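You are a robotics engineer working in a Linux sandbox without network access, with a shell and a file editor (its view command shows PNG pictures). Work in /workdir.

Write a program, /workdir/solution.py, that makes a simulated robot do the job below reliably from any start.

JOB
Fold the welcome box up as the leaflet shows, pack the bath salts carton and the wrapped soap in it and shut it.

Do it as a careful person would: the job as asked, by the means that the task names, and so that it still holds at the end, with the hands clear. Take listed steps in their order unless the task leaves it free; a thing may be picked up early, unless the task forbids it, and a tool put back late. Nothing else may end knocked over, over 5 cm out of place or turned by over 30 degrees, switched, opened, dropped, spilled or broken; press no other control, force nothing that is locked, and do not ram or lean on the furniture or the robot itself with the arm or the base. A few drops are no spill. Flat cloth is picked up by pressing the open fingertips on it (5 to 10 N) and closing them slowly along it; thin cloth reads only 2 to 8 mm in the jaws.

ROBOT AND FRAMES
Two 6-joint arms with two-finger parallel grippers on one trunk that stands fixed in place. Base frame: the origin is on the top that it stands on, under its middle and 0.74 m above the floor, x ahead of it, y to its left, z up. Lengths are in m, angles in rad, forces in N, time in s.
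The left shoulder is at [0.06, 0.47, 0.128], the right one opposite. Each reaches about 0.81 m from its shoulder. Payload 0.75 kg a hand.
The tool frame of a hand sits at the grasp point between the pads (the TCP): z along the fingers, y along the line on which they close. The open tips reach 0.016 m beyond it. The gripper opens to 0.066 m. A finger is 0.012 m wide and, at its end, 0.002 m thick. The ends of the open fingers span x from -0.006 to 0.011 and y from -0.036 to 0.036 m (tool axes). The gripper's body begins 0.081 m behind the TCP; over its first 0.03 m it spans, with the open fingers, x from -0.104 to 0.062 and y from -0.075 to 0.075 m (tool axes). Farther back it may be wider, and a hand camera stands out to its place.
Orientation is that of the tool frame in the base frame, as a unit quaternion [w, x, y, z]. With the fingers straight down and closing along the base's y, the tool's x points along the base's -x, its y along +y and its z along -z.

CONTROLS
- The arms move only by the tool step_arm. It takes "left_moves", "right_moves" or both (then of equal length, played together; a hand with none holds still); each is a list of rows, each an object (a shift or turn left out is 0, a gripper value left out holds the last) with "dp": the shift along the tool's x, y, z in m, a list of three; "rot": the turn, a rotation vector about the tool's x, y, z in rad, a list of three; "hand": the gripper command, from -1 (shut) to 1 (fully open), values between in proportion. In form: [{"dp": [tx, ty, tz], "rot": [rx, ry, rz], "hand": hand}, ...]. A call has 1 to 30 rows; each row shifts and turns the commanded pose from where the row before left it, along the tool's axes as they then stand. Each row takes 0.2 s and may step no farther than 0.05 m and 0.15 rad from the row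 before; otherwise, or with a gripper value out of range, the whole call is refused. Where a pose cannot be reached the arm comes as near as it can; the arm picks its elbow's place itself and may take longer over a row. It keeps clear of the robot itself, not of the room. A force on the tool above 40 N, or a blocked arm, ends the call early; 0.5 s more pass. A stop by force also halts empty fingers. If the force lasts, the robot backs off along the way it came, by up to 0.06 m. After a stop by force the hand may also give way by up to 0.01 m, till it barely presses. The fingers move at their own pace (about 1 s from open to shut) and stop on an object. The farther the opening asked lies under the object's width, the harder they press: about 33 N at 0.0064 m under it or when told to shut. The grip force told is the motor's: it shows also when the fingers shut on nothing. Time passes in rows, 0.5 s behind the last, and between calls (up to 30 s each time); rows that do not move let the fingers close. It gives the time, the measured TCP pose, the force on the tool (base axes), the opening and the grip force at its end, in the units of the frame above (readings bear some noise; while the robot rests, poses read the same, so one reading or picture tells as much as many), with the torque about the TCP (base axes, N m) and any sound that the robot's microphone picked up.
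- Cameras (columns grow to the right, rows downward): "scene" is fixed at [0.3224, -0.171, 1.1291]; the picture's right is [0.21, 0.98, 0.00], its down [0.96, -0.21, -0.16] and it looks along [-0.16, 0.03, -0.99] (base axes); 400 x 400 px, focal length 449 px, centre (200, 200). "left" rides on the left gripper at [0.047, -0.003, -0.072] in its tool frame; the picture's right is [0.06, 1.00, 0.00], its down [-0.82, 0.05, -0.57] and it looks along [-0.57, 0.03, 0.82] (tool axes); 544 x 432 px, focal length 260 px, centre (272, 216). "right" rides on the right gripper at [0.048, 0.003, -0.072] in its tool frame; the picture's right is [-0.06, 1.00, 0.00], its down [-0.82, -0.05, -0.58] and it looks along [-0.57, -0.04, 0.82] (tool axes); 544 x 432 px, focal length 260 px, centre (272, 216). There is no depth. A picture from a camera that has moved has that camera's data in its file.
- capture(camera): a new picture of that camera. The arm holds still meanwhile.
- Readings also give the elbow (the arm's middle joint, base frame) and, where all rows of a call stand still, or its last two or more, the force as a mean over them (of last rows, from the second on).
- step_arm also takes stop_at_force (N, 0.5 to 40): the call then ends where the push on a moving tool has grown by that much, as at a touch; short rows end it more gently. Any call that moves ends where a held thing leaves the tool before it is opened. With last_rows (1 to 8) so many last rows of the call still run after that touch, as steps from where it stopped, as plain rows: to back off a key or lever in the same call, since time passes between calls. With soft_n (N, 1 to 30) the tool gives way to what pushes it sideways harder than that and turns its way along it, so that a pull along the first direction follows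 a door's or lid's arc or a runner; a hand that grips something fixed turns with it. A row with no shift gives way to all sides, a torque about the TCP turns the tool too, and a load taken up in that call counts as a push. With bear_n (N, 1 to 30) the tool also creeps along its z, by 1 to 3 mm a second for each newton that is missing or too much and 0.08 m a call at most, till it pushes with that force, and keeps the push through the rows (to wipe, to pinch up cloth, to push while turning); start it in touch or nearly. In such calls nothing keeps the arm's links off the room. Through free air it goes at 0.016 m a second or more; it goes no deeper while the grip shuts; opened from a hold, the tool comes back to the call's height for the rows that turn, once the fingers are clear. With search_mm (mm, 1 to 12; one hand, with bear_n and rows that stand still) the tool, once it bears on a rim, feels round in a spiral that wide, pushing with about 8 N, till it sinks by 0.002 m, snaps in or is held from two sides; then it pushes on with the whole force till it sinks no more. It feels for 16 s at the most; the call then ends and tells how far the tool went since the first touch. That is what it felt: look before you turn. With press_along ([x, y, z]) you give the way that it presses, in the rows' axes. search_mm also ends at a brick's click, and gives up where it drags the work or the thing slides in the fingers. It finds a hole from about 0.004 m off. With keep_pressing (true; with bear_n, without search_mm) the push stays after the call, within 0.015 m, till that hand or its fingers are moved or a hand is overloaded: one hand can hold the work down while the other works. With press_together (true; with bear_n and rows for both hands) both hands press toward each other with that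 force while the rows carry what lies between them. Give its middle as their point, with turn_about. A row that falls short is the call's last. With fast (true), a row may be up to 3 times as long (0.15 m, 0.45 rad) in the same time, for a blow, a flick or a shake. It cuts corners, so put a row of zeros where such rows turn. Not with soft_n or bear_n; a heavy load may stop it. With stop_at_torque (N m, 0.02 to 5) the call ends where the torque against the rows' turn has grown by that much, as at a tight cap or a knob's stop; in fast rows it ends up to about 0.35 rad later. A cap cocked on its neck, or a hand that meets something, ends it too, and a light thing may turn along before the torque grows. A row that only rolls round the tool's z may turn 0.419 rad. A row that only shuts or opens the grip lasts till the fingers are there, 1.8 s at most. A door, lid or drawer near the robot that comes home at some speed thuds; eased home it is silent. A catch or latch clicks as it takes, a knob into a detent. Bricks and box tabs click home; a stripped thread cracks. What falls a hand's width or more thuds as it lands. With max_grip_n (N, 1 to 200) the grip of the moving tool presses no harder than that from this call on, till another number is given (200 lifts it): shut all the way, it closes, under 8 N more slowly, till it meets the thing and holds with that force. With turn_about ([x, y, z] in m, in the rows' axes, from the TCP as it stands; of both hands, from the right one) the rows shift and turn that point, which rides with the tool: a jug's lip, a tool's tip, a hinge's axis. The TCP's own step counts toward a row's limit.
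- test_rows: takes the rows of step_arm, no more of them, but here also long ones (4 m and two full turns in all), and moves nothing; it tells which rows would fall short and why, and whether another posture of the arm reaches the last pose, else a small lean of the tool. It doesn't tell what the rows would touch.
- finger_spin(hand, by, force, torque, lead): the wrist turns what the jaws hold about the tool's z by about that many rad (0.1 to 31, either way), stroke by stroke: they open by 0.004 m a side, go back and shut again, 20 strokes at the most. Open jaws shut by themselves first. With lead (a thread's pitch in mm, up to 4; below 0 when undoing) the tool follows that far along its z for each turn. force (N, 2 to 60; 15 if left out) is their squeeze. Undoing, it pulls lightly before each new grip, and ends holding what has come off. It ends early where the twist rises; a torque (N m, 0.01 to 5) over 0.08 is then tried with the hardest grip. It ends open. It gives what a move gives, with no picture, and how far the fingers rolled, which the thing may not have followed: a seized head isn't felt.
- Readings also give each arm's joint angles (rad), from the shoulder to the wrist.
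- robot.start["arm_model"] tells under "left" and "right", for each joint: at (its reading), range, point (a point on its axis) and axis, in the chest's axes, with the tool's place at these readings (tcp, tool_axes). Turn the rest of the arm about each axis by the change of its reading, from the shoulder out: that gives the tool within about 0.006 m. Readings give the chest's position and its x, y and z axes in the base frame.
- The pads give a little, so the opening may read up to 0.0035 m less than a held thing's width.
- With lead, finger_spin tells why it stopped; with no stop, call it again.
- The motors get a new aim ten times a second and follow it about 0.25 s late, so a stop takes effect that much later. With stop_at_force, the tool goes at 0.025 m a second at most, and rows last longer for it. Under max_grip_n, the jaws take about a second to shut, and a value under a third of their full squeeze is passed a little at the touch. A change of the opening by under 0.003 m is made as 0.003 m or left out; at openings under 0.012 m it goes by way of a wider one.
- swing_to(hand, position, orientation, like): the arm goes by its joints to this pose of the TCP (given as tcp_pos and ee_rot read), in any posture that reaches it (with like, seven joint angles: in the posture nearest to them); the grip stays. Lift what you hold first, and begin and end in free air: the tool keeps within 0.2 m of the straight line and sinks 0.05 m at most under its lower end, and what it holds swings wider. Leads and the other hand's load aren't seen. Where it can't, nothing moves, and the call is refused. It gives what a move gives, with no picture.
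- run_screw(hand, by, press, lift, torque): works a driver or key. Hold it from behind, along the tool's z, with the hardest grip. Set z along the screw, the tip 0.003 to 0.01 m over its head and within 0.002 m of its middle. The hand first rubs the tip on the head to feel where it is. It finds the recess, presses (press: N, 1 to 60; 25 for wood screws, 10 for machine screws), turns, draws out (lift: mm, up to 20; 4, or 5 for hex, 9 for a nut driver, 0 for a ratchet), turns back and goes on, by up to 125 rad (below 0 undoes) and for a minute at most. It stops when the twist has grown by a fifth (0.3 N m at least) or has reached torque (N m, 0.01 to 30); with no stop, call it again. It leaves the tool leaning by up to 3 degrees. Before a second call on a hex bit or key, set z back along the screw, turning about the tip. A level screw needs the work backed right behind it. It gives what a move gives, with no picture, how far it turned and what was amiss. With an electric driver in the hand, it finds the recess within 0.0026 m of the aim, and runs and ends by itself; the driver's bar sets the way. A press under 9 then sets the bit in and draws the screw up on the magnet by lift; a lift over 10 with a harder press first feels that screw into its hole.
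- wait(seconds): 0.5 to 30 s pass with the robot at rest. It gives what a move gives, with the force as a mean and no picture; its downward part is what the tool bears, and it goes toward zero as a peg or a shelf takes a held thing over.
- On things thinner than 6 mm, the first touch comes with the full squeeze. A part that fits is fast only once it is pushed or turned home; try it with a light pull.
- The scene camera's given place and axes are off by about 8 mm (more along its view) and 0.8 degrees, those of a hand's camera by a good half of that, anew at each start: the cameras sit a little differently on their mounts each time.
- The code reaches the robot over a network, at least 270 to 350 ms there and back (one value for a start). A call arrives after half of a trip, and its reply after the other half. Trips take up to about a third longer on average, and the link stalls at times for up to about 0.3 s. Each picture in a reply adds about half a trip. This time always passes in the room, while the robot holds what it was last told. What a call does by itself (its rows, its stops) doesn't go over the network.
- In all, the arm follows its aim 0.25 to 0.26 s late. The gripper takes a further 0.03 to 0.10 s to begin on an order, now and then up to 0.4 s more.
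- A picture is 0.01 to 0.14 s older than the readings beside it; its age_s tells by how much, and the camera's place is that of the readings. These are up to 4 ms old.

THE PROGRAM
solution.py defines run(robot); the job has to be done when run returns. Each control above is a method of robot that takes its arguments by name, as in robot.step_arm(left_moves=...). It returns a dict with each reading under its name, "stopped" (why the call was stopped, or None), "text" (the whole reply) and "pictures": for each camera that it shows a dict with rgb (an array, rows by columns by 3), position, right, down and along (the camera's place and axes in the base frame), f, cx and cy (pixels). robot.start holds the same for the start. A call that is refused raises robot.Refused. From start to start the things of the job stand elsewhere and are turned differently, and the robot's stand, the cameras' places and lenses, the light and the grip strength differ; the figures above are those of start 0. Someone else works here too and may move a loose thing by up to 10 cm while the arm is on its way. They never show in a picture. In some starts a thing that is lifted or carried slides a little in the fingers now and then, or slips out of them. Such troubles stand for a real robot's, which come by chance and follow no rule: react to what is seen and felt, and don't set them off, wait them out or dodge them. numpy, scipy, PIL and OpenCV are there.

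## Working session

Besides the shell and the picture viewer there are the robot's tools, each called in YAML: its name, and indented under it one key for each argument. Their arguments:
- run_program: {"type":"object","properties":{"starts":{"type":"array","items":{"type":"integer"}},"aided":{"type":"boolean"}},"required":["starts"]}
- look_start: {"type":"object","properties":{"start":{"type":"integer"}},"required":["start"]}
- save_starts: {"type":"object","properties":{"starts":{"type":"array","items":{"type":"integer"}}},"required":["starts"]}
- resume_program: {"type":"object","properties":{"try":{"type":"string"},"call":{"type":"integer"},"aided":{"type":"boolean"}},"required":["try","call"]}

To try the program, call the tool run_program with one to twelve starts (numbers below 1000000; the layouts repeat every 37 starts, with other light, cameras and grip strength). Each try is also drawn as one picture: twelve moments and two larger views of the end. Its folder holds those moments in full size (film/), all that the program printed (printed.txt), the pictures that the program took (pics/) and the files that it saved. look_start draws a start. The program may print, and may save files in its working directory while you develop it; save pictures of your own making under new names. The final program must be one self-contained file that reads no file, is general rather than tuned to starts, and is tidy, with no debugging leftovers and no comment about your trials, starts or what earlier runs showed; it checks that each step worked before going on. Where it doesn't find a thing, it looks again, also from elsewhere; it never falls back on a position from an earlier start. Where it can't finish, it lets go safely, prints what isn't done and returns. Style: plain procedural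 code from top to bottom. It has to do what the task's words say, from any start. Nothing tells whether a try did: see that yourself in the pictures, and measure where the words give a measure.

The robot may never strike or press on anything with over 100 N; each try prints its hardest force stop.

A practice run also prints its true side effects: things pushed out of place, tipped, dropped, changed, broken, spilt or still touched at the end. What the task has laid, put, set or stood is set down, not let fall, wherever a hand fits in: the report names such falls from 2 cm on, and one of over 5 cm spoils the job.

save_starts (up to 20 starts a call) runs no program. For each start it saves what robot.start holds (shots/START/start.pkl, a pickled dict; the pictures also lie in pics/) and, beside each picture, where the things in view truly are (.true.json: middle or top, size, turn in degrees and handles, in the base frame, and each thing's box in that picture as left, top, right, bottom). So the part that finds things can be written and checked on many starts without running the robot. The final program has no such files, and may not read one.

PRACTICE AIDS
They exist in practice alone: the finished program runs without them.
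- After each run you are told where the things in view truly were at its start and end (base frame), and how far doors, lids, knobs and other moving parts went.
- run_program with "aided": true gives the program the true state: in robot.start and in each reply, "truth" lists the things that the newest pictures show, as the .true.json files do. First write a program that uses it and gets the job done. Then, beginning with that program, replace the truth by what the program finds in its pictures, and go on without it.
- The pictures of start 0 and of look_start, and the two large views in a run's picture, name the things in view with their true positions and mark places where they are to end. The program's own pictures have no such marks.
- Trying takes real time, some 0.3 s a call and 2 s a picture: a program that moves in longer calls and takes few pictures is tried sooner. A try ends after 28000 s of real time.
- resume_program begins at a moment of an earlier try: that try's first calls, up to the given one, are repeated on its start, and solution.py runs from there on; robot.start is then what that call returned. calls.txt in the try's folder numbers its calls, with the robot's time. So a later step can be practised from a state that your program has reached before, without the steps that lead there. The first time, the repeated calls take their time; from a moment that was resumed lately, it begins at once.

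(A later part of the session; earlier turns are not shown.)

```bash
cd /workdir && wc -l src/*.py && cat mk.sh fin.sh
```

```text
  127 src/kin.py
   12 src/main.py
   81 src/model.py
  358 src/motion.py
   93 src/setup.py
  862 src/steps.py
  108 src/track.py
  337 src/vision.py
 1978 total
#!/bin/bash
cat src/kin.py src/model.py src/motion.py src/vision.py src/track.py src/setup.py src/steps.py exp/dev4.py "$@" > solution.py
#!/bin/bash
cat src/kin.py src/model.py src/motion.py src/vision.py src/track.py src/setup.py src/steps.py src/main.py > solution.py
```

```bash
cd /workdir && sed -n 1,420p src/steps.py
```

```text
# ---------------------------------------------------------------- handling the card
# A state is a pose of the box, taken from where it now lies, with its fold angles.
# The poses of a way are in the box's frame. Each hand works at the end of the box that is nearer to it.

HEEL = np.array([0.0085, 0, 0.016])
NARROW = 0.002
HERE = np.eye(4)
SIDE_WALL = ("outer", "rim", "inner")
EARS = ("front ear", "back ear")


def side_of(hand):
    return 1 if (hand == "left") == (world["facing"] > 0) else -1


def sided(name, hand):
    return name + ("+" if side_of(hand) > 0 else "-")


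def latched(hand):
    return world["tabs"][hand] >= 2


def begun(hand):
    return world["angles"][sided("outer", hand)] > 25


def state(pose=HERE, **angles):
    return pose, dict(world["angles"], **angles)


def sweep(start, end, step=10):
    return np.linspace(start, end, int(abs(end - start) / step) + 2)


def leaning(place, side, lean, azimuth, roll=0, point=TIP):
    """The tool standing on a place and leaning out over one end of the box."""
    out = np.array([side * cos(azimuth), sin(azimuth), 0])
    z = -out * sin(lean) - EZ * cos(lean)
    return tool_pose(place, z, rot(z * np.radians(side * roll)) @ (out * cos(lean) - EZ * sin(lean)), point)


def plan(hand, options, states, gap, box=None, things=None):
    box = world["box"] if box is None else box
    return best_way(hand, [(cost, box @ np.array(poses), label) for cost, poses, label in options],
                    [box_points(box @ pose, angles) for pose, angles in states], gap,
                    surroundings(hand) if things is None else things)


def watch(hand):
    """Bring the hand to where its camera has the box in view."""
    side = side_of(hand)
    options = [(0.004 * abs(azimuth + 30) + far, [leaning([side * far * cos(azimuth), far * sin(azimuth), 0.13 + far / 2], side, 25, azimuth)], None)
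               for azimuth in (-30, -15, 0, 20) for far in (0.17, 0.22, 0.28)]
    _, Q, _ = plan(hand, options, [state()], FULL_GAP, things=surroundings(hand) + [0, 0, 0, 0.02])
    try:
        travel(hand, REST[hand] if Q is None else Q[0])
    except Trouble:
        rest(hand)


def look(worked=()):
    """Measure the box's place and folds; those just worked on may have come to any angle."""
    for hand in HANDS:
        if not arms[hand]["at work"]:
            watch(hand)
    fixed = {sided(name, hand) for hand in HANDS for name in SIDE_WALL + EARS if latched(hand)}
    world["angles"].update(dict.fromkeys(fixed, 90.0))
    doubts = {name: 100 if name in worked else 15 for name in NAMES[1:] if name not in fixed}
    views, expected = take_views(), world["angles"]
    for attempt in range(4):
        if attempt == 2:
            views, world["angles"] = views[:2] + overview(), expected
            seek_box(views)
        fit_box(views, dict.fromkeys(doubts, 100) if attempt == 3 else doubts)
        if agreement(views) > (0.53, 0.42, 0.5, 0.33)[attempt]:
            return views
    raise Trouble("the box is not in sight")


def approach(hand, options, states, gap):
    """Bring the hand to the start of the best way and see that the box is still there; gives the way's label."""
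    _, Q, label = plan(hand, options, states, gap)
    if Q is None:
        raise NoRoom("no room for the %s hand" % hand)
    travel(hand, Q[0], gap)
    if not arms[other(hand)]["at work"] and agreement([take_view(other(hand)), take_view("scene")]) < 0.25:
        raise Trouble("the box is no longer where it was")
    arms[hand]["at work"] = True
    return label


def follow(hand, poses, step=0.015):
    move(hand, [world["box"] @ T for T in poses], step)


def work_card(hand, way):
    """Follow poses, each with its opening, while the card slides between the fingers."""
    for T, gap in way:
        for attempt in range(3):
            try:
                move(hand, [world["box"] @ T], 0.008, None if gap == arms[hand]["gap"] else gap)
                break
            except Trouble as trouble:
                if "left the tool" not in str(trouble) or attempt == 2:
                    raise


def pinches(panel, spots, states):
    """Ways to lead a panel through states, pinched at one of the spots (cost, x, y, heading) on the flat blank."""
    frames = [pose @ panel_frames(angles)[panel] for pose, angles in states]
    middle = 2 * CARD if panel.startswith("outer") else CARD / 2
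    options = []
    for cost, x, y, heading in spots:
        z = np.array([cos(heading), sin(heading), 0])
        for flip in (1, -1):
            grasp = tool_pose([x, y, middle], z, flip * np.cross(EZ, z))
            poses = [F @ grasp for F in frames]
            options.append((cost, [drawn_back(poses[0], 0.05), *poses, drawn_back(poses[-1], 0.05)], grasp))
    return options


def pinch(hand, panel, spots, states, gap=0.04):
    arms[hand]["holds"] = panel, approach(hand, pinches(panel, spots, states), states[:1] + states, gap)
    lead(hand, states[:1])
    shut, least = (0.0025, 0.0042) if panel.startswith("outer") else (0, 0.0004)
    set_gap(hand, shut)
    if felt_gap(hand) < least:
        raise Trouble("the %s hand missed the card" % hand)


def lead(hand, states):
    panel, grasp = arms[hand]["holds"]
    follow(hand, [pose @ panel_frames(angles)[panel] @ grasp for pose, angles in states])
    world["angles"] = dict(states[-1][1])


def let_set(seconds=2):
    """Give an overbent crease time to take its set."""
    act("wait", seconds=seconds)


def let_go(hand):
    """Ease off, open and draw back; a stop on the way is no reason to stay."""
    arm = arms[hand]
    for _ in range(3):
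        if not arm["at work"]:
            return
        with suppress(Trouble):
            if arm["push"].any():
                move(hand, [shifted(aim(hand), z=0 if "holds" in arm else 0.004)], 0.002, push=np.zeros(3))
            if arm.pop("holds", None):
                set_gap(hand, max(arm["gap"], 0.032))
            move(hand, [drawn_back(aim(hand), 0.055)], 0.02)
            arm["at work"] = False
    if arm["at work"]:
        raise Trouble("the %s hand cannot get clear" % hand)


def let_go_both():
    for hand in sorted(HANDS, key=lambda hand: arms[hand]["push"].any()):
        let_go(hand)


def presses(hand, spots, azimuths, leans=(20, 30, 40, 52)):
    """Ways to put the fingertips on flat card."""
    side = side_of(hand)
    return [(0.05 * k, [shifted(T, z=0.05), T], T) for k, (x, y) in enumerate(spots) for azimuth in azimuths for lean in leans
            for roll in (0, 75) for T in [leaning([side * x, y, CARD], side, lean, azimuth, roll, HEEL)]]


def hold_down(hand, states, leans=(30, 20)):
    """Pin the box to the table by this hand's side wall: press on it while it lies flat, pinch it once it stands."""
    side = side_of(hand)
    if latched(hand):
        spots = [(0.1 * k, side * (0.113 + lean / 7500), -lean / 1200, 90 + side * (90 - lean)) for k, lean in enumerate(leans)]
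        pinch(hand, sided("outer", hand), spots, states, 0.032)
        bear(hand, 7)
    elif begun(hand):
        raise NoRoom("the %s hand has nothing to hold the box by" % hand)
    else:
        T = approach(hand, presses(hand, [(0.125, 0), (0.165, -0.02)], (0, -25)), states, NARROW)
        press_on(hand, world["box"] @ T, 8)


# ---------------------------------------------------------------- the front and back walls

def station():
    """Where the box is made up: midway between the arms, with room for the lid behind it."""
    ahead = world["clutter"][abs(world["clutter"][:, 1]) < 0.25, 0].min(initial=1.0)
    return on_table(0.26 if world["facing"] else np.clip(ahead - 0.17, 0.177, 0.19), 0, world["facing"] - np.pi / 2)


def away_from(goal, distance, turn):
    offset = inv(goal) @ world["box"]
    return np.linalg.norm(offset[:2, 3]) > distance or abs(yaw_of(offset)) > np.radians(turn)


def card_room(poses, angles, all_lifted=False):
    """The card's room to the robot's feet, under which it passes unless lifted, and to the clutter, at poses (x, y, yaw)."""
    points = box_points(HERE, angles)
    points = points[points[:, 2] < 0.06][::3]
    feet, clutter = from_map(world["room"], placed(poses, points)).transpose(2, 0, 1)
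    return np.c_[feet[:, (points[:, 2] > 0.003) | all_lifted].min(1), clutter.min(1)]


def front_spots(hand, leans=range(-20, 50, 10)):
    side = side_of(hand)
    return [(0.003 * abs(lean), side * 0.045, -0.093, 90 + side * lean) for lean in leans]


def overhang(box, hand):
    return -inland(apply(box, [side_of(hand) * 0.045, -0.093, 0]))


def rising():
    return [state(front=angle) for angle in (20, 40, 65, 90, 115)]


def edge_place():
    """A hand and a place at the table's edge, to which the blank can slide, where that hand can raise the front wall."""
    best, states = (-np.inf, None, None), rising()
    for hand in HANDS:
        out = (overhang(world["box"], hand) - 0.036) * np.cos(world["facing"])
        shifts = [(out, y) for y in sorted(np.arange(-0.15, 0.16, 0.015), key=abs)]
        for shift in [(0, 0)] + shifts if abs(out) < 0.014 else shifts:
            box, cost = shifted(world["box"], *shift), 0.3 * any(shift) + 2 * abs(shift[1])
            way_in = card_room(np.linspace(flat_pose(box), [station()[0, 3], *flat_pose(box)[1:]], 12), states[3][1])
            room = min(way_in[:, 0].min() / 0.02, way_in[0, 1] / 0.02, 1)
            if room > 0.2 and room - cost > best[0]:
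                ease, _, _ = plan(hand, pinches("front", front_spots(hand, range(-20, 70, 10)), states), states[:1] + states,
                                  FULL_GAP, box, scenery())
                best = max(best, (min(ease, room) - cost, hand, box), key=lambda way: way[0])
    if best[1] is None:
        raise Trouble("no place to take hold of the front wall")
    return best[1:]


def slide(goal):
    """Draw the flat blank along the table under two shut fingertips."""
    shift = (inv(world["box"]) @ goal)[:3, 3] * 1.1
    ways = {}
    for hand in HANDS:
        azimuth = np.degrees(np.arctan2(shift[1], side_of(hand) * shift[0]))
        ways[hand] = [(cost + 0.005 * abs(off), poses + [shifted(T, *shift), shifted(poses[0], *shift)], T) for off in (0, -35, 35, -70, 70)
                      for cost, poses, T in presses(hand, [(0.04, 0.035), (0.04, 0.15)], (azimuth + off, azimuth + off + 180), [35])[::2]]
    hand = max(HANDS, key=lambda hand: plan(hand, ways[hand], [state()], NARROW, things=scenery())[0])
    rest(other(hand))
    press_on(hand, world["box"] @ approach(hand, ways[hand], [state()], NARROW), 13)
    move(hand, [shifted(aim(hand), *world["box"][:3, :3] @ shift)], 0.012)
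    world["box"] = goal


def raise_front():
    """Slide the front wall out over the table's edge; once it is there, pinch it and bend it up."""
    hand, goal = edge_place()
    if clear_way([world["box"], goal]):
        return
    if away_from(goal, 0.001, 1):
        return slide(goal)
    rest(other(hand))
    pinch(hand, "front", front_spots(hand, range(-20, 70, 10)), rising(), FULL_GAP)
    lead(hand, [state(front=angle) for angle in [*sweep(20, 115, 6), *sweep(110, 65, 6)]])


def tipping():
    """The floor tipped up and over the back wall, which stays on the table."""
    return [state(turn_about(PANELS["back"]["pivot"], EX, -np.radians(angle)), back=angle,
                  front=np.interp(angle, (100, 140), (90, 120)) - angle) for angle in range(0, 141, 5)]


def back_presses(hand):
    return presses(hand, [(0.06, 0.104), (0.06, 0.125)], (0, 15, 30, 45, 60))


def tipping_ease(box, hand):
    """How freely this hand could tip the floor there while the other holds the back wall down."""
    states, things = [state()] + tipping()[::4], scenery()
    ease, Q, _ = plan(hand, pinches("front", front_spots(hand), states), states[:1] + states, 0.035, box, things)
    if Q is None:
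        return ease
    things = np.concatenate([things] + [arm_balls(hand, q, 0) for q in Q[2:8]])
    return min(ease, plan(other(hand), back_presses(other(hand)), states[1:7:5], NARROW, box, things)[0])


def route_to(goal):
    """The arc to a place (x, y, yaw) that leaves the box most room, or None where there is too little."""
    straight, angles = np.linspace(flat_pose(world["box"]), goal, 13), state(front=85)[1]
    bulge = sin(np.linspace(0, 180, 13))[:, None]

    def score(bends):
        room = card_room((straight + bulge * bends[:, None]).reshape(-1, 3), angles).reshape(len(bends), -1)
        return -np.exp(-room / 0.005).mean(1) - np.linalg.norm(bends * [1, 1, 0.1], axis=1)

    route = straight + bulge * search(score, (0, 0, 0), (0.08, 0.08, 0.6), (0.02, 0.02, 0.15), 3)[0]
    room = card_room(route, angles).min(1)
    return [on_table(*pose) for pose in route] if room.min() > min(room[0], 0) - 0.003 else None


def tipping_place():
    """A hand and a place, here or as near as can be, with room to tip the floor over."""
    here = flat_pose(world["box"])
    places = np.r_[[here], flat_pose(station()) + np.mgrid[-0.2:0.2:0.01, -0.2:0.2:0.01, -0.63:0.64:0.07].reshape(3, -1).T]
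    room = np.concatenate([card_room(part, state(front=90)[1], True).min(1) for part in np.array_split(places, 30)])
    merit = 15 * np.minimum(room, 0.016) - np.linalg.norm((places - here) * [1, 1, 0.1], axis=1)
    merit[0] += 0.03
    merit[(room < 0.002) | (inland(places) < 0)] = -np.inf
    while merit.max() > -np.inf:
        place = places[merit.argmax()]
        for hand in HANDS:
            if tipping_ease(on_table(*place), hand) > (0.5 if merit.argmax() else 0.15) and route_to(place):
                return hand, on_table(*place)
        merit[np.linalg.norm((places - place) * [1, 1, 0.2], axis=1) < (0.02 if merit.argmax() else 0.005)] = -np.inf
    raise NoRoom("no room to fold the back wall")


def carry(goal):
    """Pinch the front wall and slide the box to a place, or as far toward it as one hand can."""
    box, upright, route = world["box"], max(world["angles"]["front"], 85), route_to(flat_pose(goal))
    if not route:
        raise NoRoom("no room to move the box")
    if clear_way(route):
        return

    def way(count):
        return [state()] + [state(inv(box) @ pose, front=upright) for pose in route[:count]] + [state(inv(box) @ route[count - 1])]

    def merit(choice):
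        hand, count = choice
        some = way(count)[::2]
        return 0.22 * count + plan(hand, pinches("front", front_spots(hand), some), some[:1] + some, 0.035, things=scenery())[0]

    hand, count = max(product(HANDS, (13, 9, 5)), key=merit)
    rest(other(hand))
    pinch(hand, "front", front_spots(hand), way(count)[::2], 0.035)
    lead(hand, way(count))
    world["box"] = route[count - 1]


def steer(hand, goal):
    """Shift the pinched box until it is seen at a place close by."""
    for _ in range(3):
        if away_from(goal, 0.003, 1):
            move(hand, [goal @ inv(world["box"]) @ aim(hand)], 0.005)
            world["box"] = goal
            look()
    if away_from(goal, 0.008, 3):
        raise Trouble("the box does not follow the %s hand" % hand)


def fold_back():
    """Crease the back wall by tipping the floor over it, at a place with room for that."""
    hand, goal = tipping_place()
    if away_from(goal, 0.03, 8):
        return carry(goal)
    if clear_way([world["box"], goal]):
        return
    holder, states, there = other(hand), tipping(), inv(world["box"]) @ goal
    rest(holder)
    pinch(hand, "front", front_spots(hand), [state()] + [(there @ pose, angles) for pose, angles in states[::4]], 0.035)
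    lead(hand, [state(front=angle) for angle in sweep(world["angles"]["front"], 90, 6)])
    steer(hand, goal)
    panel, grasp = arms[hand]["holds"]
    swept = [arm_balls(hand, inverse(hand, world["box"] @ pose @ panel_frames(angles)[panel] @ grasp), 0) for pose, angles in states[:21:4]]
    _, Q, T = plan(holder, back_presses(holder), states[:21:20], NARROW, things=np.concatenate([surroundings(holder)] + swept))
    if Q is None:
        raise NoRoom("no room to hold the back wall down")
    travel(holder, Q[0], NARROW)
    arms[holder]["at work"] = True
    press_on(holder, world["box"] @ T, 8)
    lead(hand, states[:21])
    bear(hand, 6)
    move(holder, [drawn_back(aim(holder), 0.05)], push=np.zeros(3))
    let_go(holder)
    rest(holder)
    lead(hand, states[21:])
    let_set()
    lead(hand, states[:12:-1])
    push_down(hand, 0)
    lead(hand, states[12::-1])
    world["angles"].update(back=62, lid=5)
    lead(hand, [state(front=angle) for angle in [*sweep(90, 120, 6), *sweep(114, 62, 6)]])


def pushing(panel, side, angles, first, last, face=-1):
    """The way of shut fingertips that push a panel round its crease, from a first to a last touch (x, y, lean, azimuth)."""
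    way = []
    for angle, (x, y, lean, azimuth) in zip(angles, np.linspace(first, last, len(angles))):
        F = panel_frames(state(**{panel: angle})[1])[panel]
        T = leaning(apply(F, [side * x, y, CARD * (face > 0)]), side, lean, azimuth)
        T = shifted(T, *face * F[:3, 2] * (abs(F[:3, 2] @ T[:3, :2]) @ [0.0085, 0.003]))
        way.append(shifted(T, z=max(0.013 - apply(T, TIP)[2], 0)))
    return way


def push_over(hand, panel, bend, touches, behind=0.0, farther=()):
    """Push a panel well past square, and farther until it resists, so that it springs back to about square."""
    side, now = side_of(hand), world["angles"][panel]
    angles, options = sweep(now - 24, bend, 8), []
    for k, (first, last) in enumerate(touches):
        way = pushing(panel, side, angles, first, last)
        back = [T for T, angle in zip(way, angles) if angle > 64][::-1]
        way.insert(0, shifted(way[0], y=behind))
        options.append((0.03 * k, [drawn_back(way[0], 0.05)] + way, (way, back, last)))
    way, back, last = approach(hand, options, [state(**{panel: max(angle, now)}) for angle in [now, now, *angles]], NARROW)
    follow(hand, way, 0.025)
    free = felt_force(hand)[2]
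    for T in pushing(panel, side, farther, last, last):
        if felt_force(hand)[2] - free < 9:
            follow(hand, [T])
    let_set(3)
    follow(hand, back, 0.025)
    world["angles"][panel] = 88
    let_go(hand)


def square_front(hand):
    touches = [((0.035, -0.102, *first), (0.035, -0.102, *last))
```

```bash
cd /workdir && sed -n 420,862p src/steps.py
```

```text
    touches = [((0.035, -0.102, *first), (0.035, -0.102, *last))
               for first in ((45, -50), (45, -30), (36, -60)) for last in ((30, -10), (22, -10))]
    hold_down(other(hand), [state(), state(front=150)])
    push_over(hand, "front", 144, touches, farther=range(146, 165, 2))
    world["angles"].update({sided("front ear", each): -9 for each in HANDS})


def straighten_front(hand):
    states = [state(front=angle) for angle in sweep(world["angles"]["front"], 88, 6)]
    hold_down(other(hand), states)
    pinch(hand, "front", front_spots(hand), states, 0.035)
    lead(hand, states)


def fold_front_ear(hand):
    side, ear = side_of(hand), sided("front ear", hand)
    wall, now = world["angles"]["front"], world["angles"][ear]
    over = [state(front=np.interp(angle, (now, now + 35), (wall, 82)), **{ear: angle}) for angle in sweep(now, 150)]
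    back = [state(front=np.interp(angle, (88, 150), (88.5, 82)), **{ear: angle}) for angle in sweep(140, 88)]
    hold_down(other(hand), [state()])
    pinch(hand, ear, [(0.01 * abs(lean), side * 0.12, -0.083, 90 + side * lean) for lean in range(-10, 30, 10)], over + back, 0.035)
    lead(hand, over)
    let_set()
    lead(hand, back)
    let_go(hand)


def fold_back_ear(hand):
    touches = [((0.123, 0.088, *first), (0.123, 0.076, *last))
               for first in ((45, 0), (38, 10), (54, -10), (36, -5), (34, -15)) for last in ((45, -20), (45, -45), (26, -35))]
    hold_down(other(hand), [state()])
    push_over(hand, sided("back ear", hand), 150, touches, behind=0.022)


# ---------------------------------------------------------------- the side walls

# The inner fingertip's way under the flat side wall (or astride a half-folded one), over the ears and down inside:
# distance from the box's middle (mm), height (mm), lean (degrees), opening (mm).
# It rises at the end, which lifts the tabs over the floor.
FROM_FLAT = [(235, 50, 45, 2), (215, 14, 45, 2), (168, 12, 45, 2), (160, 32, 45, 2), (146, 53, 45, 2), (126, 70, 42, 2),
             (105, 82, 38, 2), (90, 92, 33, 28), (80, 100, 27, 55), (66, 96, 22, 55), (53, 87, 18, 55), (44, 73, 15, 58)]
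FROM_HALF = [(117, 109, 35, 62), (88, 68, 35, 62), (70, 68, 30, 58), (55, 66, 24, 56)]
INSIDE = [(41, 58, 13, 58), (40, 45, 12, 53), (44, 31, 8, 46), (56, 20, 2, 33), (67, 16, -3, 23), (73, 17, -3, 16),
          (78, 20, -2, 10), (81, 22, 0, 4.5)]


def side_pose(side, tilt, out, height, lean=0, gap=0, y=-13):
    place = np.array([side * (out + cos(lean) * gap / 2), y, height - sin(lean) * gap / 2]) / 1000
    return tool_pose(place, [-side * sin(lean), tilt, -cos(lean)], EY)


def rolls(hand):
    """The box rolled onto its other end, so that a fingertip can slip under this hand's side wall."""
    side = side_of(hand)
    return [turn_about(np.array([-side * 0.0857, 0, 0]), -side * EY, np.radians(angle)) for angle in (0, 5, 10, 15)]


def hold_back_wall(hand):
    """Stand the back wall up by its ear and bear down on that."""
    side, ear, angles = side_of(hand), sided("back ear", hand), world["angles"]
    up = [state(back=angle, **{ear: np.interp(angle, (angles["back"], 92), (angles[ear], 90))}) for angle in sweep(angles["back"], 94.5, 6)]
    pinch(hand, ear, [(0.01 * abs(lean - 40), side * 0.115, 0.085, -90 - side * lean) for lean in range(30, 50, 5)],
          up + [(pose, up[-1][1]) for pose in rolls(other(hand))], 0.035)
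    lead(hand, up)
    bear(hand, 7)


def lean_lid_back(hand):
    """Bend the lid back, so that its wings are out of the side walls' way."""
    now, options = world["angles"]["lid"], []
    angles = sweep(now + 14, -36)
    for k, touch in enumerate(product([0.03], [0.205], (40, 30, 52), (-45, -60, -30))):
        way = pushing("lid", side_of(hand), angles, touch, touch, 1)
        options.append((0.03 * k, [drawn_back(way[0], 0.05)] + way, way))
    way = approach(hand, options, [state(lid=min(angle, now)) for angle in [now, *angles]], NARROW)
    follow(hand, way)
    let_set()
    follow(hand, way[:1:-1])
    world["angles"]["lid"] = -16
    let_go(hand)


def press_till_click(hand, most):
    for more in np.arange(3, most + 1, 3) - arms[hand]["push"][2]:
        if not latched(hand):
            push_down(hand, more)


def press_tabs_home(hand):
    """Press on the rim of a side wall that stays shut but has not clicked."""
    T = side_pose(side_of(hand), 0.2, 83.3, 59, y=0)
    world["pressed"] = True
    approach(hand, [(0, [drawn_back(T, 0.04), T], None)], [state()], 0)
    press_on(hand, world["box"] @ T, 10)
    press_till_click(hand, 21)
    world["tabs"][hand] += 0.7  # tabs that stay silent under three such presses are home already


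def fold_side(hand):
    """Stand a side wall up, roll it in over the ears and lock its tabs in the floor."""
    side, holder = side_of(hand), other(hand)
    world.update(locking=hand, pressed=False)
    if latched(holder):
        hold_down(holder, [state(pose) for pose in rolls(hand)], (11, 20))
    else:
        hold_back_wall(holder)
    if world["angles"]["lid"] + world["angles"]["back"] > 83:
        lean_lid_back(hand)
    flat = not begun(hand)
    rows, options = (FROM_FLAT if flat else FROM_HALF) + INSIDE, []
    for k, (tilt, roll) in enumerate(((0.2, 0), (-0.1, 1.2), (-0.2, 1.3))):
        way = [(side_pose(side, np.interp(lean, (18, 33), (0.2, tilt)), out, height, lean, gap)
                @ turn_about(TIP, side * EZ, np.interp(out, (117, 165), (0, roll))), gap / 1000) for out, height, lean, gap in rows]
        options.append((0.05 * k, [T for T, _ in way], way))
    if flat:
        lead(holder, [state(pose) for pose in rolls(hand)])
    way = approach(hand, options, [state()], rows[0][3] / 1000)
    if flat:
        follow(hand, [T for T, _ in way[1:3]])
        lead(holder, [state(pose) for pose in rolls(hand)[::-1]])
    work_card(hand, way[3 if flat else 1:-len(INSIDE)])
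    if not latched(holder):
        push_down(holder, 0)  # a back wall that leans in would be in the rim's way
        lead(holder, [state(back=91.5)])
    work_card(hand, way[-len(INSIDE):])
    if felt_gap(hand) > 0.009:
        set_gap(hand, 0.04)
        raise Trouble("the side wall did not close")
    world["angles"].update({sided(name, hand): 90.0 for name in SIDE_WALL})
    if not latched(holder):
        let_go(holder)
    follow(hand, [side_pose(side, 0.2, 83.3, 8)], 0.002)
    press_till_click(hand, 12)
    move(hand, [true_pose(hand)], push=np.zeros(3))
    set_gap(hand, 0.04)
    move(hand, [drawn_back(aim(hand), 0.02)])
    let_go(hand)


# ---------------------------------------------------------------- the carton and the soap

SEATS = {SALTS: (-0.03, 0.004), SOAP: (0.032, 0.004)}
OVER_WALL = 0.078


def packed(name, slack=0.0):
    """Whether an item lies in the box, clear of where the wings and the tuck flap go."""
    if name not in world["items"]:
        return False
    corners = apply(inv(world["box"]) @ world["items"][name], block_corners(item_block(name)))
    return (abs(corners[:, :2] - [0, 0.005]) - slack < [0.07, 0.055]).all()


def find_item(name):
    if not any(note_item(views, name) for views in look_round()):
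        raise Trouble("the %s is not in sight" % name)


def lifted(pose, height):
    """Higher up, and a little away from the lid."""
    return shifted(pose, *world["box"][:3, :3] @ [0, -0.1 * height, height])


def routes_to(name, goals):
    """Free routes (cost, poses) for an item to any of the goals (cost, pose), the lower the better."""
    start, routes = world["items"][name], []
    things = np.r_[scenery(), item_balls(name), balls(box_points(world["box"], world["angles"]))]
    side = np.sign((inv(world["box"]) @ start)[0, 3])

    def room(poses):
        return min(block_distance(pose, item_block(name), things) for pose in poses)

    for (cost, goal), turn, low in product(goals, (0, np.pi), (0.032, OVER_WALL)):
        end = goal @ frame(rz(turn))
        above = lifted(end, OVER_WALL)
        ways = [(0, [lifted(end, low)])]
        for far, forward_by in ((0.18, 0.02), (0.26, 0.02), (0.2, 0.05)):
            beside = shifted(end, *world["box"][:3, :3] @ [side * far, -forward_by, 0])
            ways.append((far / 3, [shifted(beside, z=low), shifted(beside, z=OVER_WALL), above]))
        for extra, stops in ways:
            way = lines([shifted(start, z=low)] + stops, 0.025)
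            if room(way) > min(0.01, room([start, above]) - 0.005):
                routes.append((cost + extra + 3 * low + 0.002 * len(way), [start, *way, end]))
    return routes


def carries(name, routes):
    """Ways to take an item by its long sides and carry it along one of the routes."""
    options = []
    for cost, route in routes:
        poses = np.array([shifted(route[0], z=0.07), *route, lifted(route[-1], OVER_WALL)])
        for lean, flip in product((0, -5, 5, -12, 12, -20, 20), (1, -1)):
            grasp = tool_pose([-0.006 * np.sign(lean), 0, 0.005 - ITEMS[name][2] / 2], [sin(lean), 0, -cos(lean)], flip * EX)
            options.append((cost + 0.004 * abs(lean), poses @ grasp, (grasp, route)))
    return options


def gripping(hand):
    return link["reply"][hand + "_grasp_force"] > 4


def put(name, goals):
    """Pick an item up, carry it low, and set it down at one of the goals."""
    start, size = world["items"][name], ITEMS[name]
    options, card = carries(name, routes_to(name, goals)), box_points(HERE, world["angles"])
    lid = balls(apply(world["box"], card[card[:, 2] > 0.062] * [1.2, 1, 1]))
    for hand in HANDS:
        rest(hand)
    ways = {hand: best_way(hand, options, [apply(world["box"], card)], size[1], np.r_[surroundings(hand, name), lid]) for hand in HANDS}
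    hand = max(HANDS, key=lambda hand: ways[hand][0])
    _, Q, label = ways[hand]
    if Q is None:
        raise NoRoom("no room to pick up the %s" % name)
    grasp, route = label
    travel(hand, Q[0])
    seen, fit = find_block([take_view(hand), take_view("scene")], name, size, start, 0.03)
    if fit < 0.3 or abs(yaw_of(inv(start) @ seen)) > 0.25:
        del world["items"][name]
        raise Trouble("the %s is no longer where it was" % name)
    world["items"].pop(name)
    arms[hand]["at work"] = True
    move(hand, [shifted(seen, z=0.04) @ grasp, seen @ grasp])
    set_gap(hand, size[1] - 0.005)
    if not gripping(hand) or felt_gap(hand) > size[1] + 0.004:
        set_gap(hand, FULL_GAP)
        raise Trouble("the %s hand missed the %s" % (hand, name))
    try:
        move(hand, [pose @ grasp for pose in route[1:-1] + [shifted(route[-1], z=0.01)]], 0.026)
    except Trouble:
        if gripping(hand):
            reached = np.argmin([np.linalg.norm(pose @ grasp - aim(hand)) for pose in route])
            move(hand, [pose @ grasp for pose in route[reached::-1]])
            set_gap(hand, FULL_GAP)
        raise
    move(hand, [route[-1] @ grasp], 0.003)
    set_gap(hand, size[1] + 0.006)
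    move(hand, [lifted(route[-1], OVER_WALL) @ grasp])
    arms[hand]["at work"] = False
    world["items"][name] = shifted(on_table(*flat_pose(route[-1])), z=size[2] / 2)


def set_aside(name, near, kept_clear):
    """Lay an item down within easy reach, close to a pose and away from the given balls."""
    places = plane(near[:2, 3], 0.36, 0.03).reshape(-1, 3) + EZ * ITEMS[name][2] / 2
    things = np.r_[scenery(), item_balls(name), kept_clear]
    reach = cdist(places[:, :2], [SHOULDER[hand][:2] for hand in HANDS]).min(1)
    free = (cdist(places, things[:, :3]) - things[:, 3]).min(1) > 0.075
    free &= (inland(places) > 0.08) & (abs(reach - 0.33) < 0.12) & (abs(places[:, 1]) < 0.42)
    goals = [(np.linalg.norm(place - near[:3, 3]), frame(near[:3, :3], place)) for place in places[free]]
    put(name, sorted(goals, key=lambda goal: goal[0])[:12:3])


def clear_way(poses):
    """Set aside an item that lies where the card goes along these poses or on to the station; tells if there was one."""
    if all(map(latched, HANDS)):
        return False
    blank = box_points(HERE, dict(world["angles"], front=0))[::3] * [1.15, 1, 0]
    swept = balls(np.concatenate([apply(pose, blank) for pose in lines(poses + [station()], 0.03)]))
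    for name, pose in world["items"].items():
        if block_distance(pose, item_block(name), swept) < 0.012:
            set_aside(name, pose, swept[::2])
            return True
    return False


def free_item(name):
    """Make room round an item that the box hems in: lean the lid back, or move the box away and fetch the item out."""
    hand = HANDS[int(world["items"][name][1, 3] < 0)]
    if world["angles"]["lid"] + world["angles"]["back"] > 81:
        hold_down(other(hand), [state()])
        lean_lid_back(hand)
    elif not away_from(station(), 0.05, 15):
        carry(station() @ frame(p=(-0.1 * side_of(hand), 0, 0)))
    else:
        set_aside(name, station() @ on_table(0.22 * side_of(hand), 0, np.pi / 2), balls(box_points(station(), world["angles"])))
        carry(station())


def pack(name):
    """Lay an item at a free end of the box."""
    x, y = SEATS[name]
    seats = [world["box"] @ frame(ry(-np.sign(at) * 0.08) @ rz(np.pi / 2), (at, y, CARD + ITEMS[name][2] / 2 + 0.002)) for at in (x, -x)]
    try:
        put(name, [(0, max(seats, key=lambda seat: min(block_distance(seat, item_block(name), item_balls(name)), 0.008)))])
    except NoRoom:
        free_item(name)


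# ---------------------------------------------------------------- the lid

def fold_wing(hand):
    side, wing, angles = side_of(hand), sided("wing", hand), world["angles"]
    over = [state(lid=np.interp(angle, (20, 90), (angles["lid"], -8)), tuck=angles["tuck"] - 35 * (angle > 115), **{wing: angle})
            for angle in sweep(angles[wing], 135)]
    back = [state(lid=-8, **{wing: angle}) for angle in sweep(125, 80)]
    hold_down(other(hand), [state()])
    pinch(hand, wing, [(0.01 * abs(lean - 30), side * 0.11, 0.192, -90 - side * lean) for lean in range(10, 50, 10)], over + back[2:])
    lead(hand, over)
    let_set()
    lead(hand, back)
    let_go(hand)


def fold_tuck(hand):
    side, angles = side_of(hand), world["angles"]
    over = [state(tuck=angle, lid=np.interp(angle, (60, 123), (angles["lid"], -29))) for angle in sweep(angles["tuck"], 123)]
    back = [state(tuck=angle, lid=np.interp(angle, (75, 123), (-3, -29))) for angle in sweep(115, 75)]
    hold_down(other(hand), [state()])
    pinch(hand, "tuck", [(0.01 * abs(lean - 40), side * 0.015, 0.257, -90 - side * lean) for lean in range(30, 55, 5)], over + back)
    lead(hand, over)
    let_set()
    lead(hand, back)
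    let_go(hand)


def squeeze_wing(hand):
    """Squeeze a wing flat onto the lid from the side, so that it stays turned in past square."""
    side, wing, options = side_of(hand), sided("wing", hand), []
    lid = panel_frames(world["angles"])["lid"]
    for lean in (15, 25, 35):
        for flip in (1, -1):
            way = []
            for angle in sweep(world["angles"][wing] - 12, 169, 14):
                behind = np.interp(angle, (100, 150), (0.014, 0))
                gap = 0.032 * sin(angle) + CARD + behind
                place = [side * (0.0775 + 0.032 * cos(angle)), 0.174, gap / 2 - behind]
                way.append((lid @ tool_pose(place, [-side * cos(lean), -sin(lean), 0], flip * EY), gap))
            options.append((0.01 * abs(lean - 25), [drawn_back(way[0][0], 0.04)] + [T for T, _ in way], way))
    hold_down(other(hand), [state()])
    way = approach(hand, options, [state()], 0.05)
    work_card(hand, way)
    let_set()
    work_card(hand, way[-2:0:-1])
    world["angles"][wing] = 99
    let_go(hand)


def closing(side, flip, tilt):
    """The open hand's way that brings the lid over, turns the tuck flap in behind the front wall and presses both home."""
    def astride(behind, before):
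        z = np.cross(unit(behind - before), EX) * cos(tilt) - side * EX * sin(tilt)
        return tool_pose((behind + before) / 2, z, flip * EX), np.linalg.norm(behind - before)

    def spot(panel, y, lid, tuck):
        return apply(panel_frames(state(lid=lid, tuck=tuck)[1])[panel], [0, y, 0])

    tuck = world["angles"]["tuck"]
    over = [(lid, tuck) for lid in sweep(min(world["angles"]["lid"] - 4, 45), 52, 14)]
    tucking = [(52, tuck), (52, 90), (55, 112), (62, 114), (67, 112), (71, 104)]
    home = [(74, 98), (80, 95), (85, 92), (88, 90), (90, 90), (91.5, 90)]
    way = [astride(tip, tip - FULL_GAP * np.array([0, cos(8), -sin(8)])) for tip in [spot("lid", 0.2086, *each) for each in over]]
    way += [astride(spot("lid", 0.1926, *each), spot("tuck", 0.2526, *each)) for each in tucking]
    way += [astride(tip, tip - 0.05 * EY) for tip in [spot("lid", 0.1976, *each) for each in home]]
    return way, [state(lid=lid, tuck=tuck) for lid, tuck in over[:1] + over + tucking + home]


def shut_lid(hand):
    side, holder, options = side_of(hand), other(hand), []
    rims = [(0.01 * abs(lean - 45), [drawn_back(T, 0.05), T], T) for lean in (38, 45, 52) for flip in (1, -1)
            for T in [tool_pose([-side * 0.084, -0.01, 0.0585], [side * sin(lean), 0, -cos(lean)], flip * EY)]]
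    press_on(holder, world["box"] @ approach(holder, rims, [state()], 0), 7)
    for flip in (1, -1):
        for tilt in (8, 16, 24):
            way, states = closing(side, flip, tilt)
            options.append((0.005 * tilt, [drawn_back(way[0][0], 0.06)] + [T for T, _ in way], way))
    work_card(hand, approach(hand, options, states, FULL_GAP))
    let_set()
    world["angles"].update(dict.fromkeys(("lid", "tuck", "wing+", "wing-"), 90.0))
    let_go(hand)


# ---------------------------------------------------------------- the job

def next_step(tries):
    """The first thing that is not yet as the leaflet shows it: its name, what it changes, its step and argument."""
    angles = world["angles"]

    def short(fold, good, enough):
        return angles[fold] < (good if tries[fold] < 2 else enough)

    def in_turn(name):
        return HANDS[tries[name] % 2]

    tray = all(map(latched, HANDS))
    if tray and angles["lid"] + angles["back"] > 176:
        return None
    for name in ITEMS:
        if name not in world["items"] and (tray or tries[name + " found"] < 2):
            return name + " found", [], find_item, name
        if tray and not packed(name, 0.006 * (tries[name + " packed"] - 1)):
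            return name + " packed", [name], pack, name
    ears_flat = max(angles[sided(ear, hand)] for ear in EARS for hand in HANDS) < 30
    if angles["front"] < 30 and ears_flat:
        return "front wall up", ["front"], raise_front
    if angles["back"] < 50 and ears_flat:
        return "back wall up", ["front", "back"], fold_back
    if away_from(station(), *((0.008, 3) if world.get("cramped") else (0.025, 8))) and angles["lid"] < 30:
        return "box between the arms", [], carry, station()
    if short("front", 82, 60) and ears_flat:
        return "front", ["front"], square_front, in_turn("front")
    for hand in HANDS:
        for ear, step in zip(EARS, (fold_front_ear, fold_back_ear)):
            if short(sided(ear, hand), 72, 62) and all(latched(each) or not begun(each) for each in HANDS):
                return sided(ear, hand), [sided(ear, hand)], step, hand
    if abs(angles["front"] - 88) > 3 and not any(map(latched, HANDS)) and tries["front square"] < 2 + tries[sided("side wall", "left")]:
        return "front square", ["front"], straighten_front, in_turn("front square")
    for hand in HANDS:
        folds = [sided(name, hand) for name in SIDE_WALL]
        if not latched(hand):
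            standing = angles[folds[0]] > 83 and not world.get("pressed")
            return sided("side wall", hand), folds, press_tabs_home if standing else fold_side, hand
    for hand in HANDS:
        if angles[sided("wing", hand)] < 55:
            return sided("wing crease", hand), [sided("wing", hand), "lid"], fold_wing, hand
    if short("tuck", 55, 40):
        return "tuck", ["tuck", "lid"], fold_tuck, in_turn("tuck")
    for hand in HANDS:
        if short(sided("wing", hand), 89, 84) or not tries[sided("wing", hand)]:
            return sided("wing", hand), [sided("wing", hand), "lid"], squeeze_wing, hand
    return "lid shut", ["lid"], shut_lid, in_turn("lid shut")


def do_job(tries):
    while step := next_step(tries):
        name, changed, action, *arguments = step
        tries[name] += 1
        if tries[name] > (14 if name.endswith("wall up") else 7):
            raise Trouble(name)
        aboard = {item: inv(world["box"]) @ pose for item, pose in world["items"].items()
                  if tries[item + " packed"] and packed(item, 0.03) and item not in changed}
        try:
            world["cramped"] = False
            action(*arguments)
        except Trouble as trouble:
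            print("%s: %s" % (name, trouble))
            world["cramped"] = isinstance(trouble, NoRoom)
        let_go_both()
        views = look(changed)
        for item in list(world["items"]):
            if item in aboard:
                world["items"][item] = world["box"] @ aboard[item]
            if not note_item(views, item, 0.55 if item in aboard else 0.28) and item in changed:
                del world["items"][item]
```

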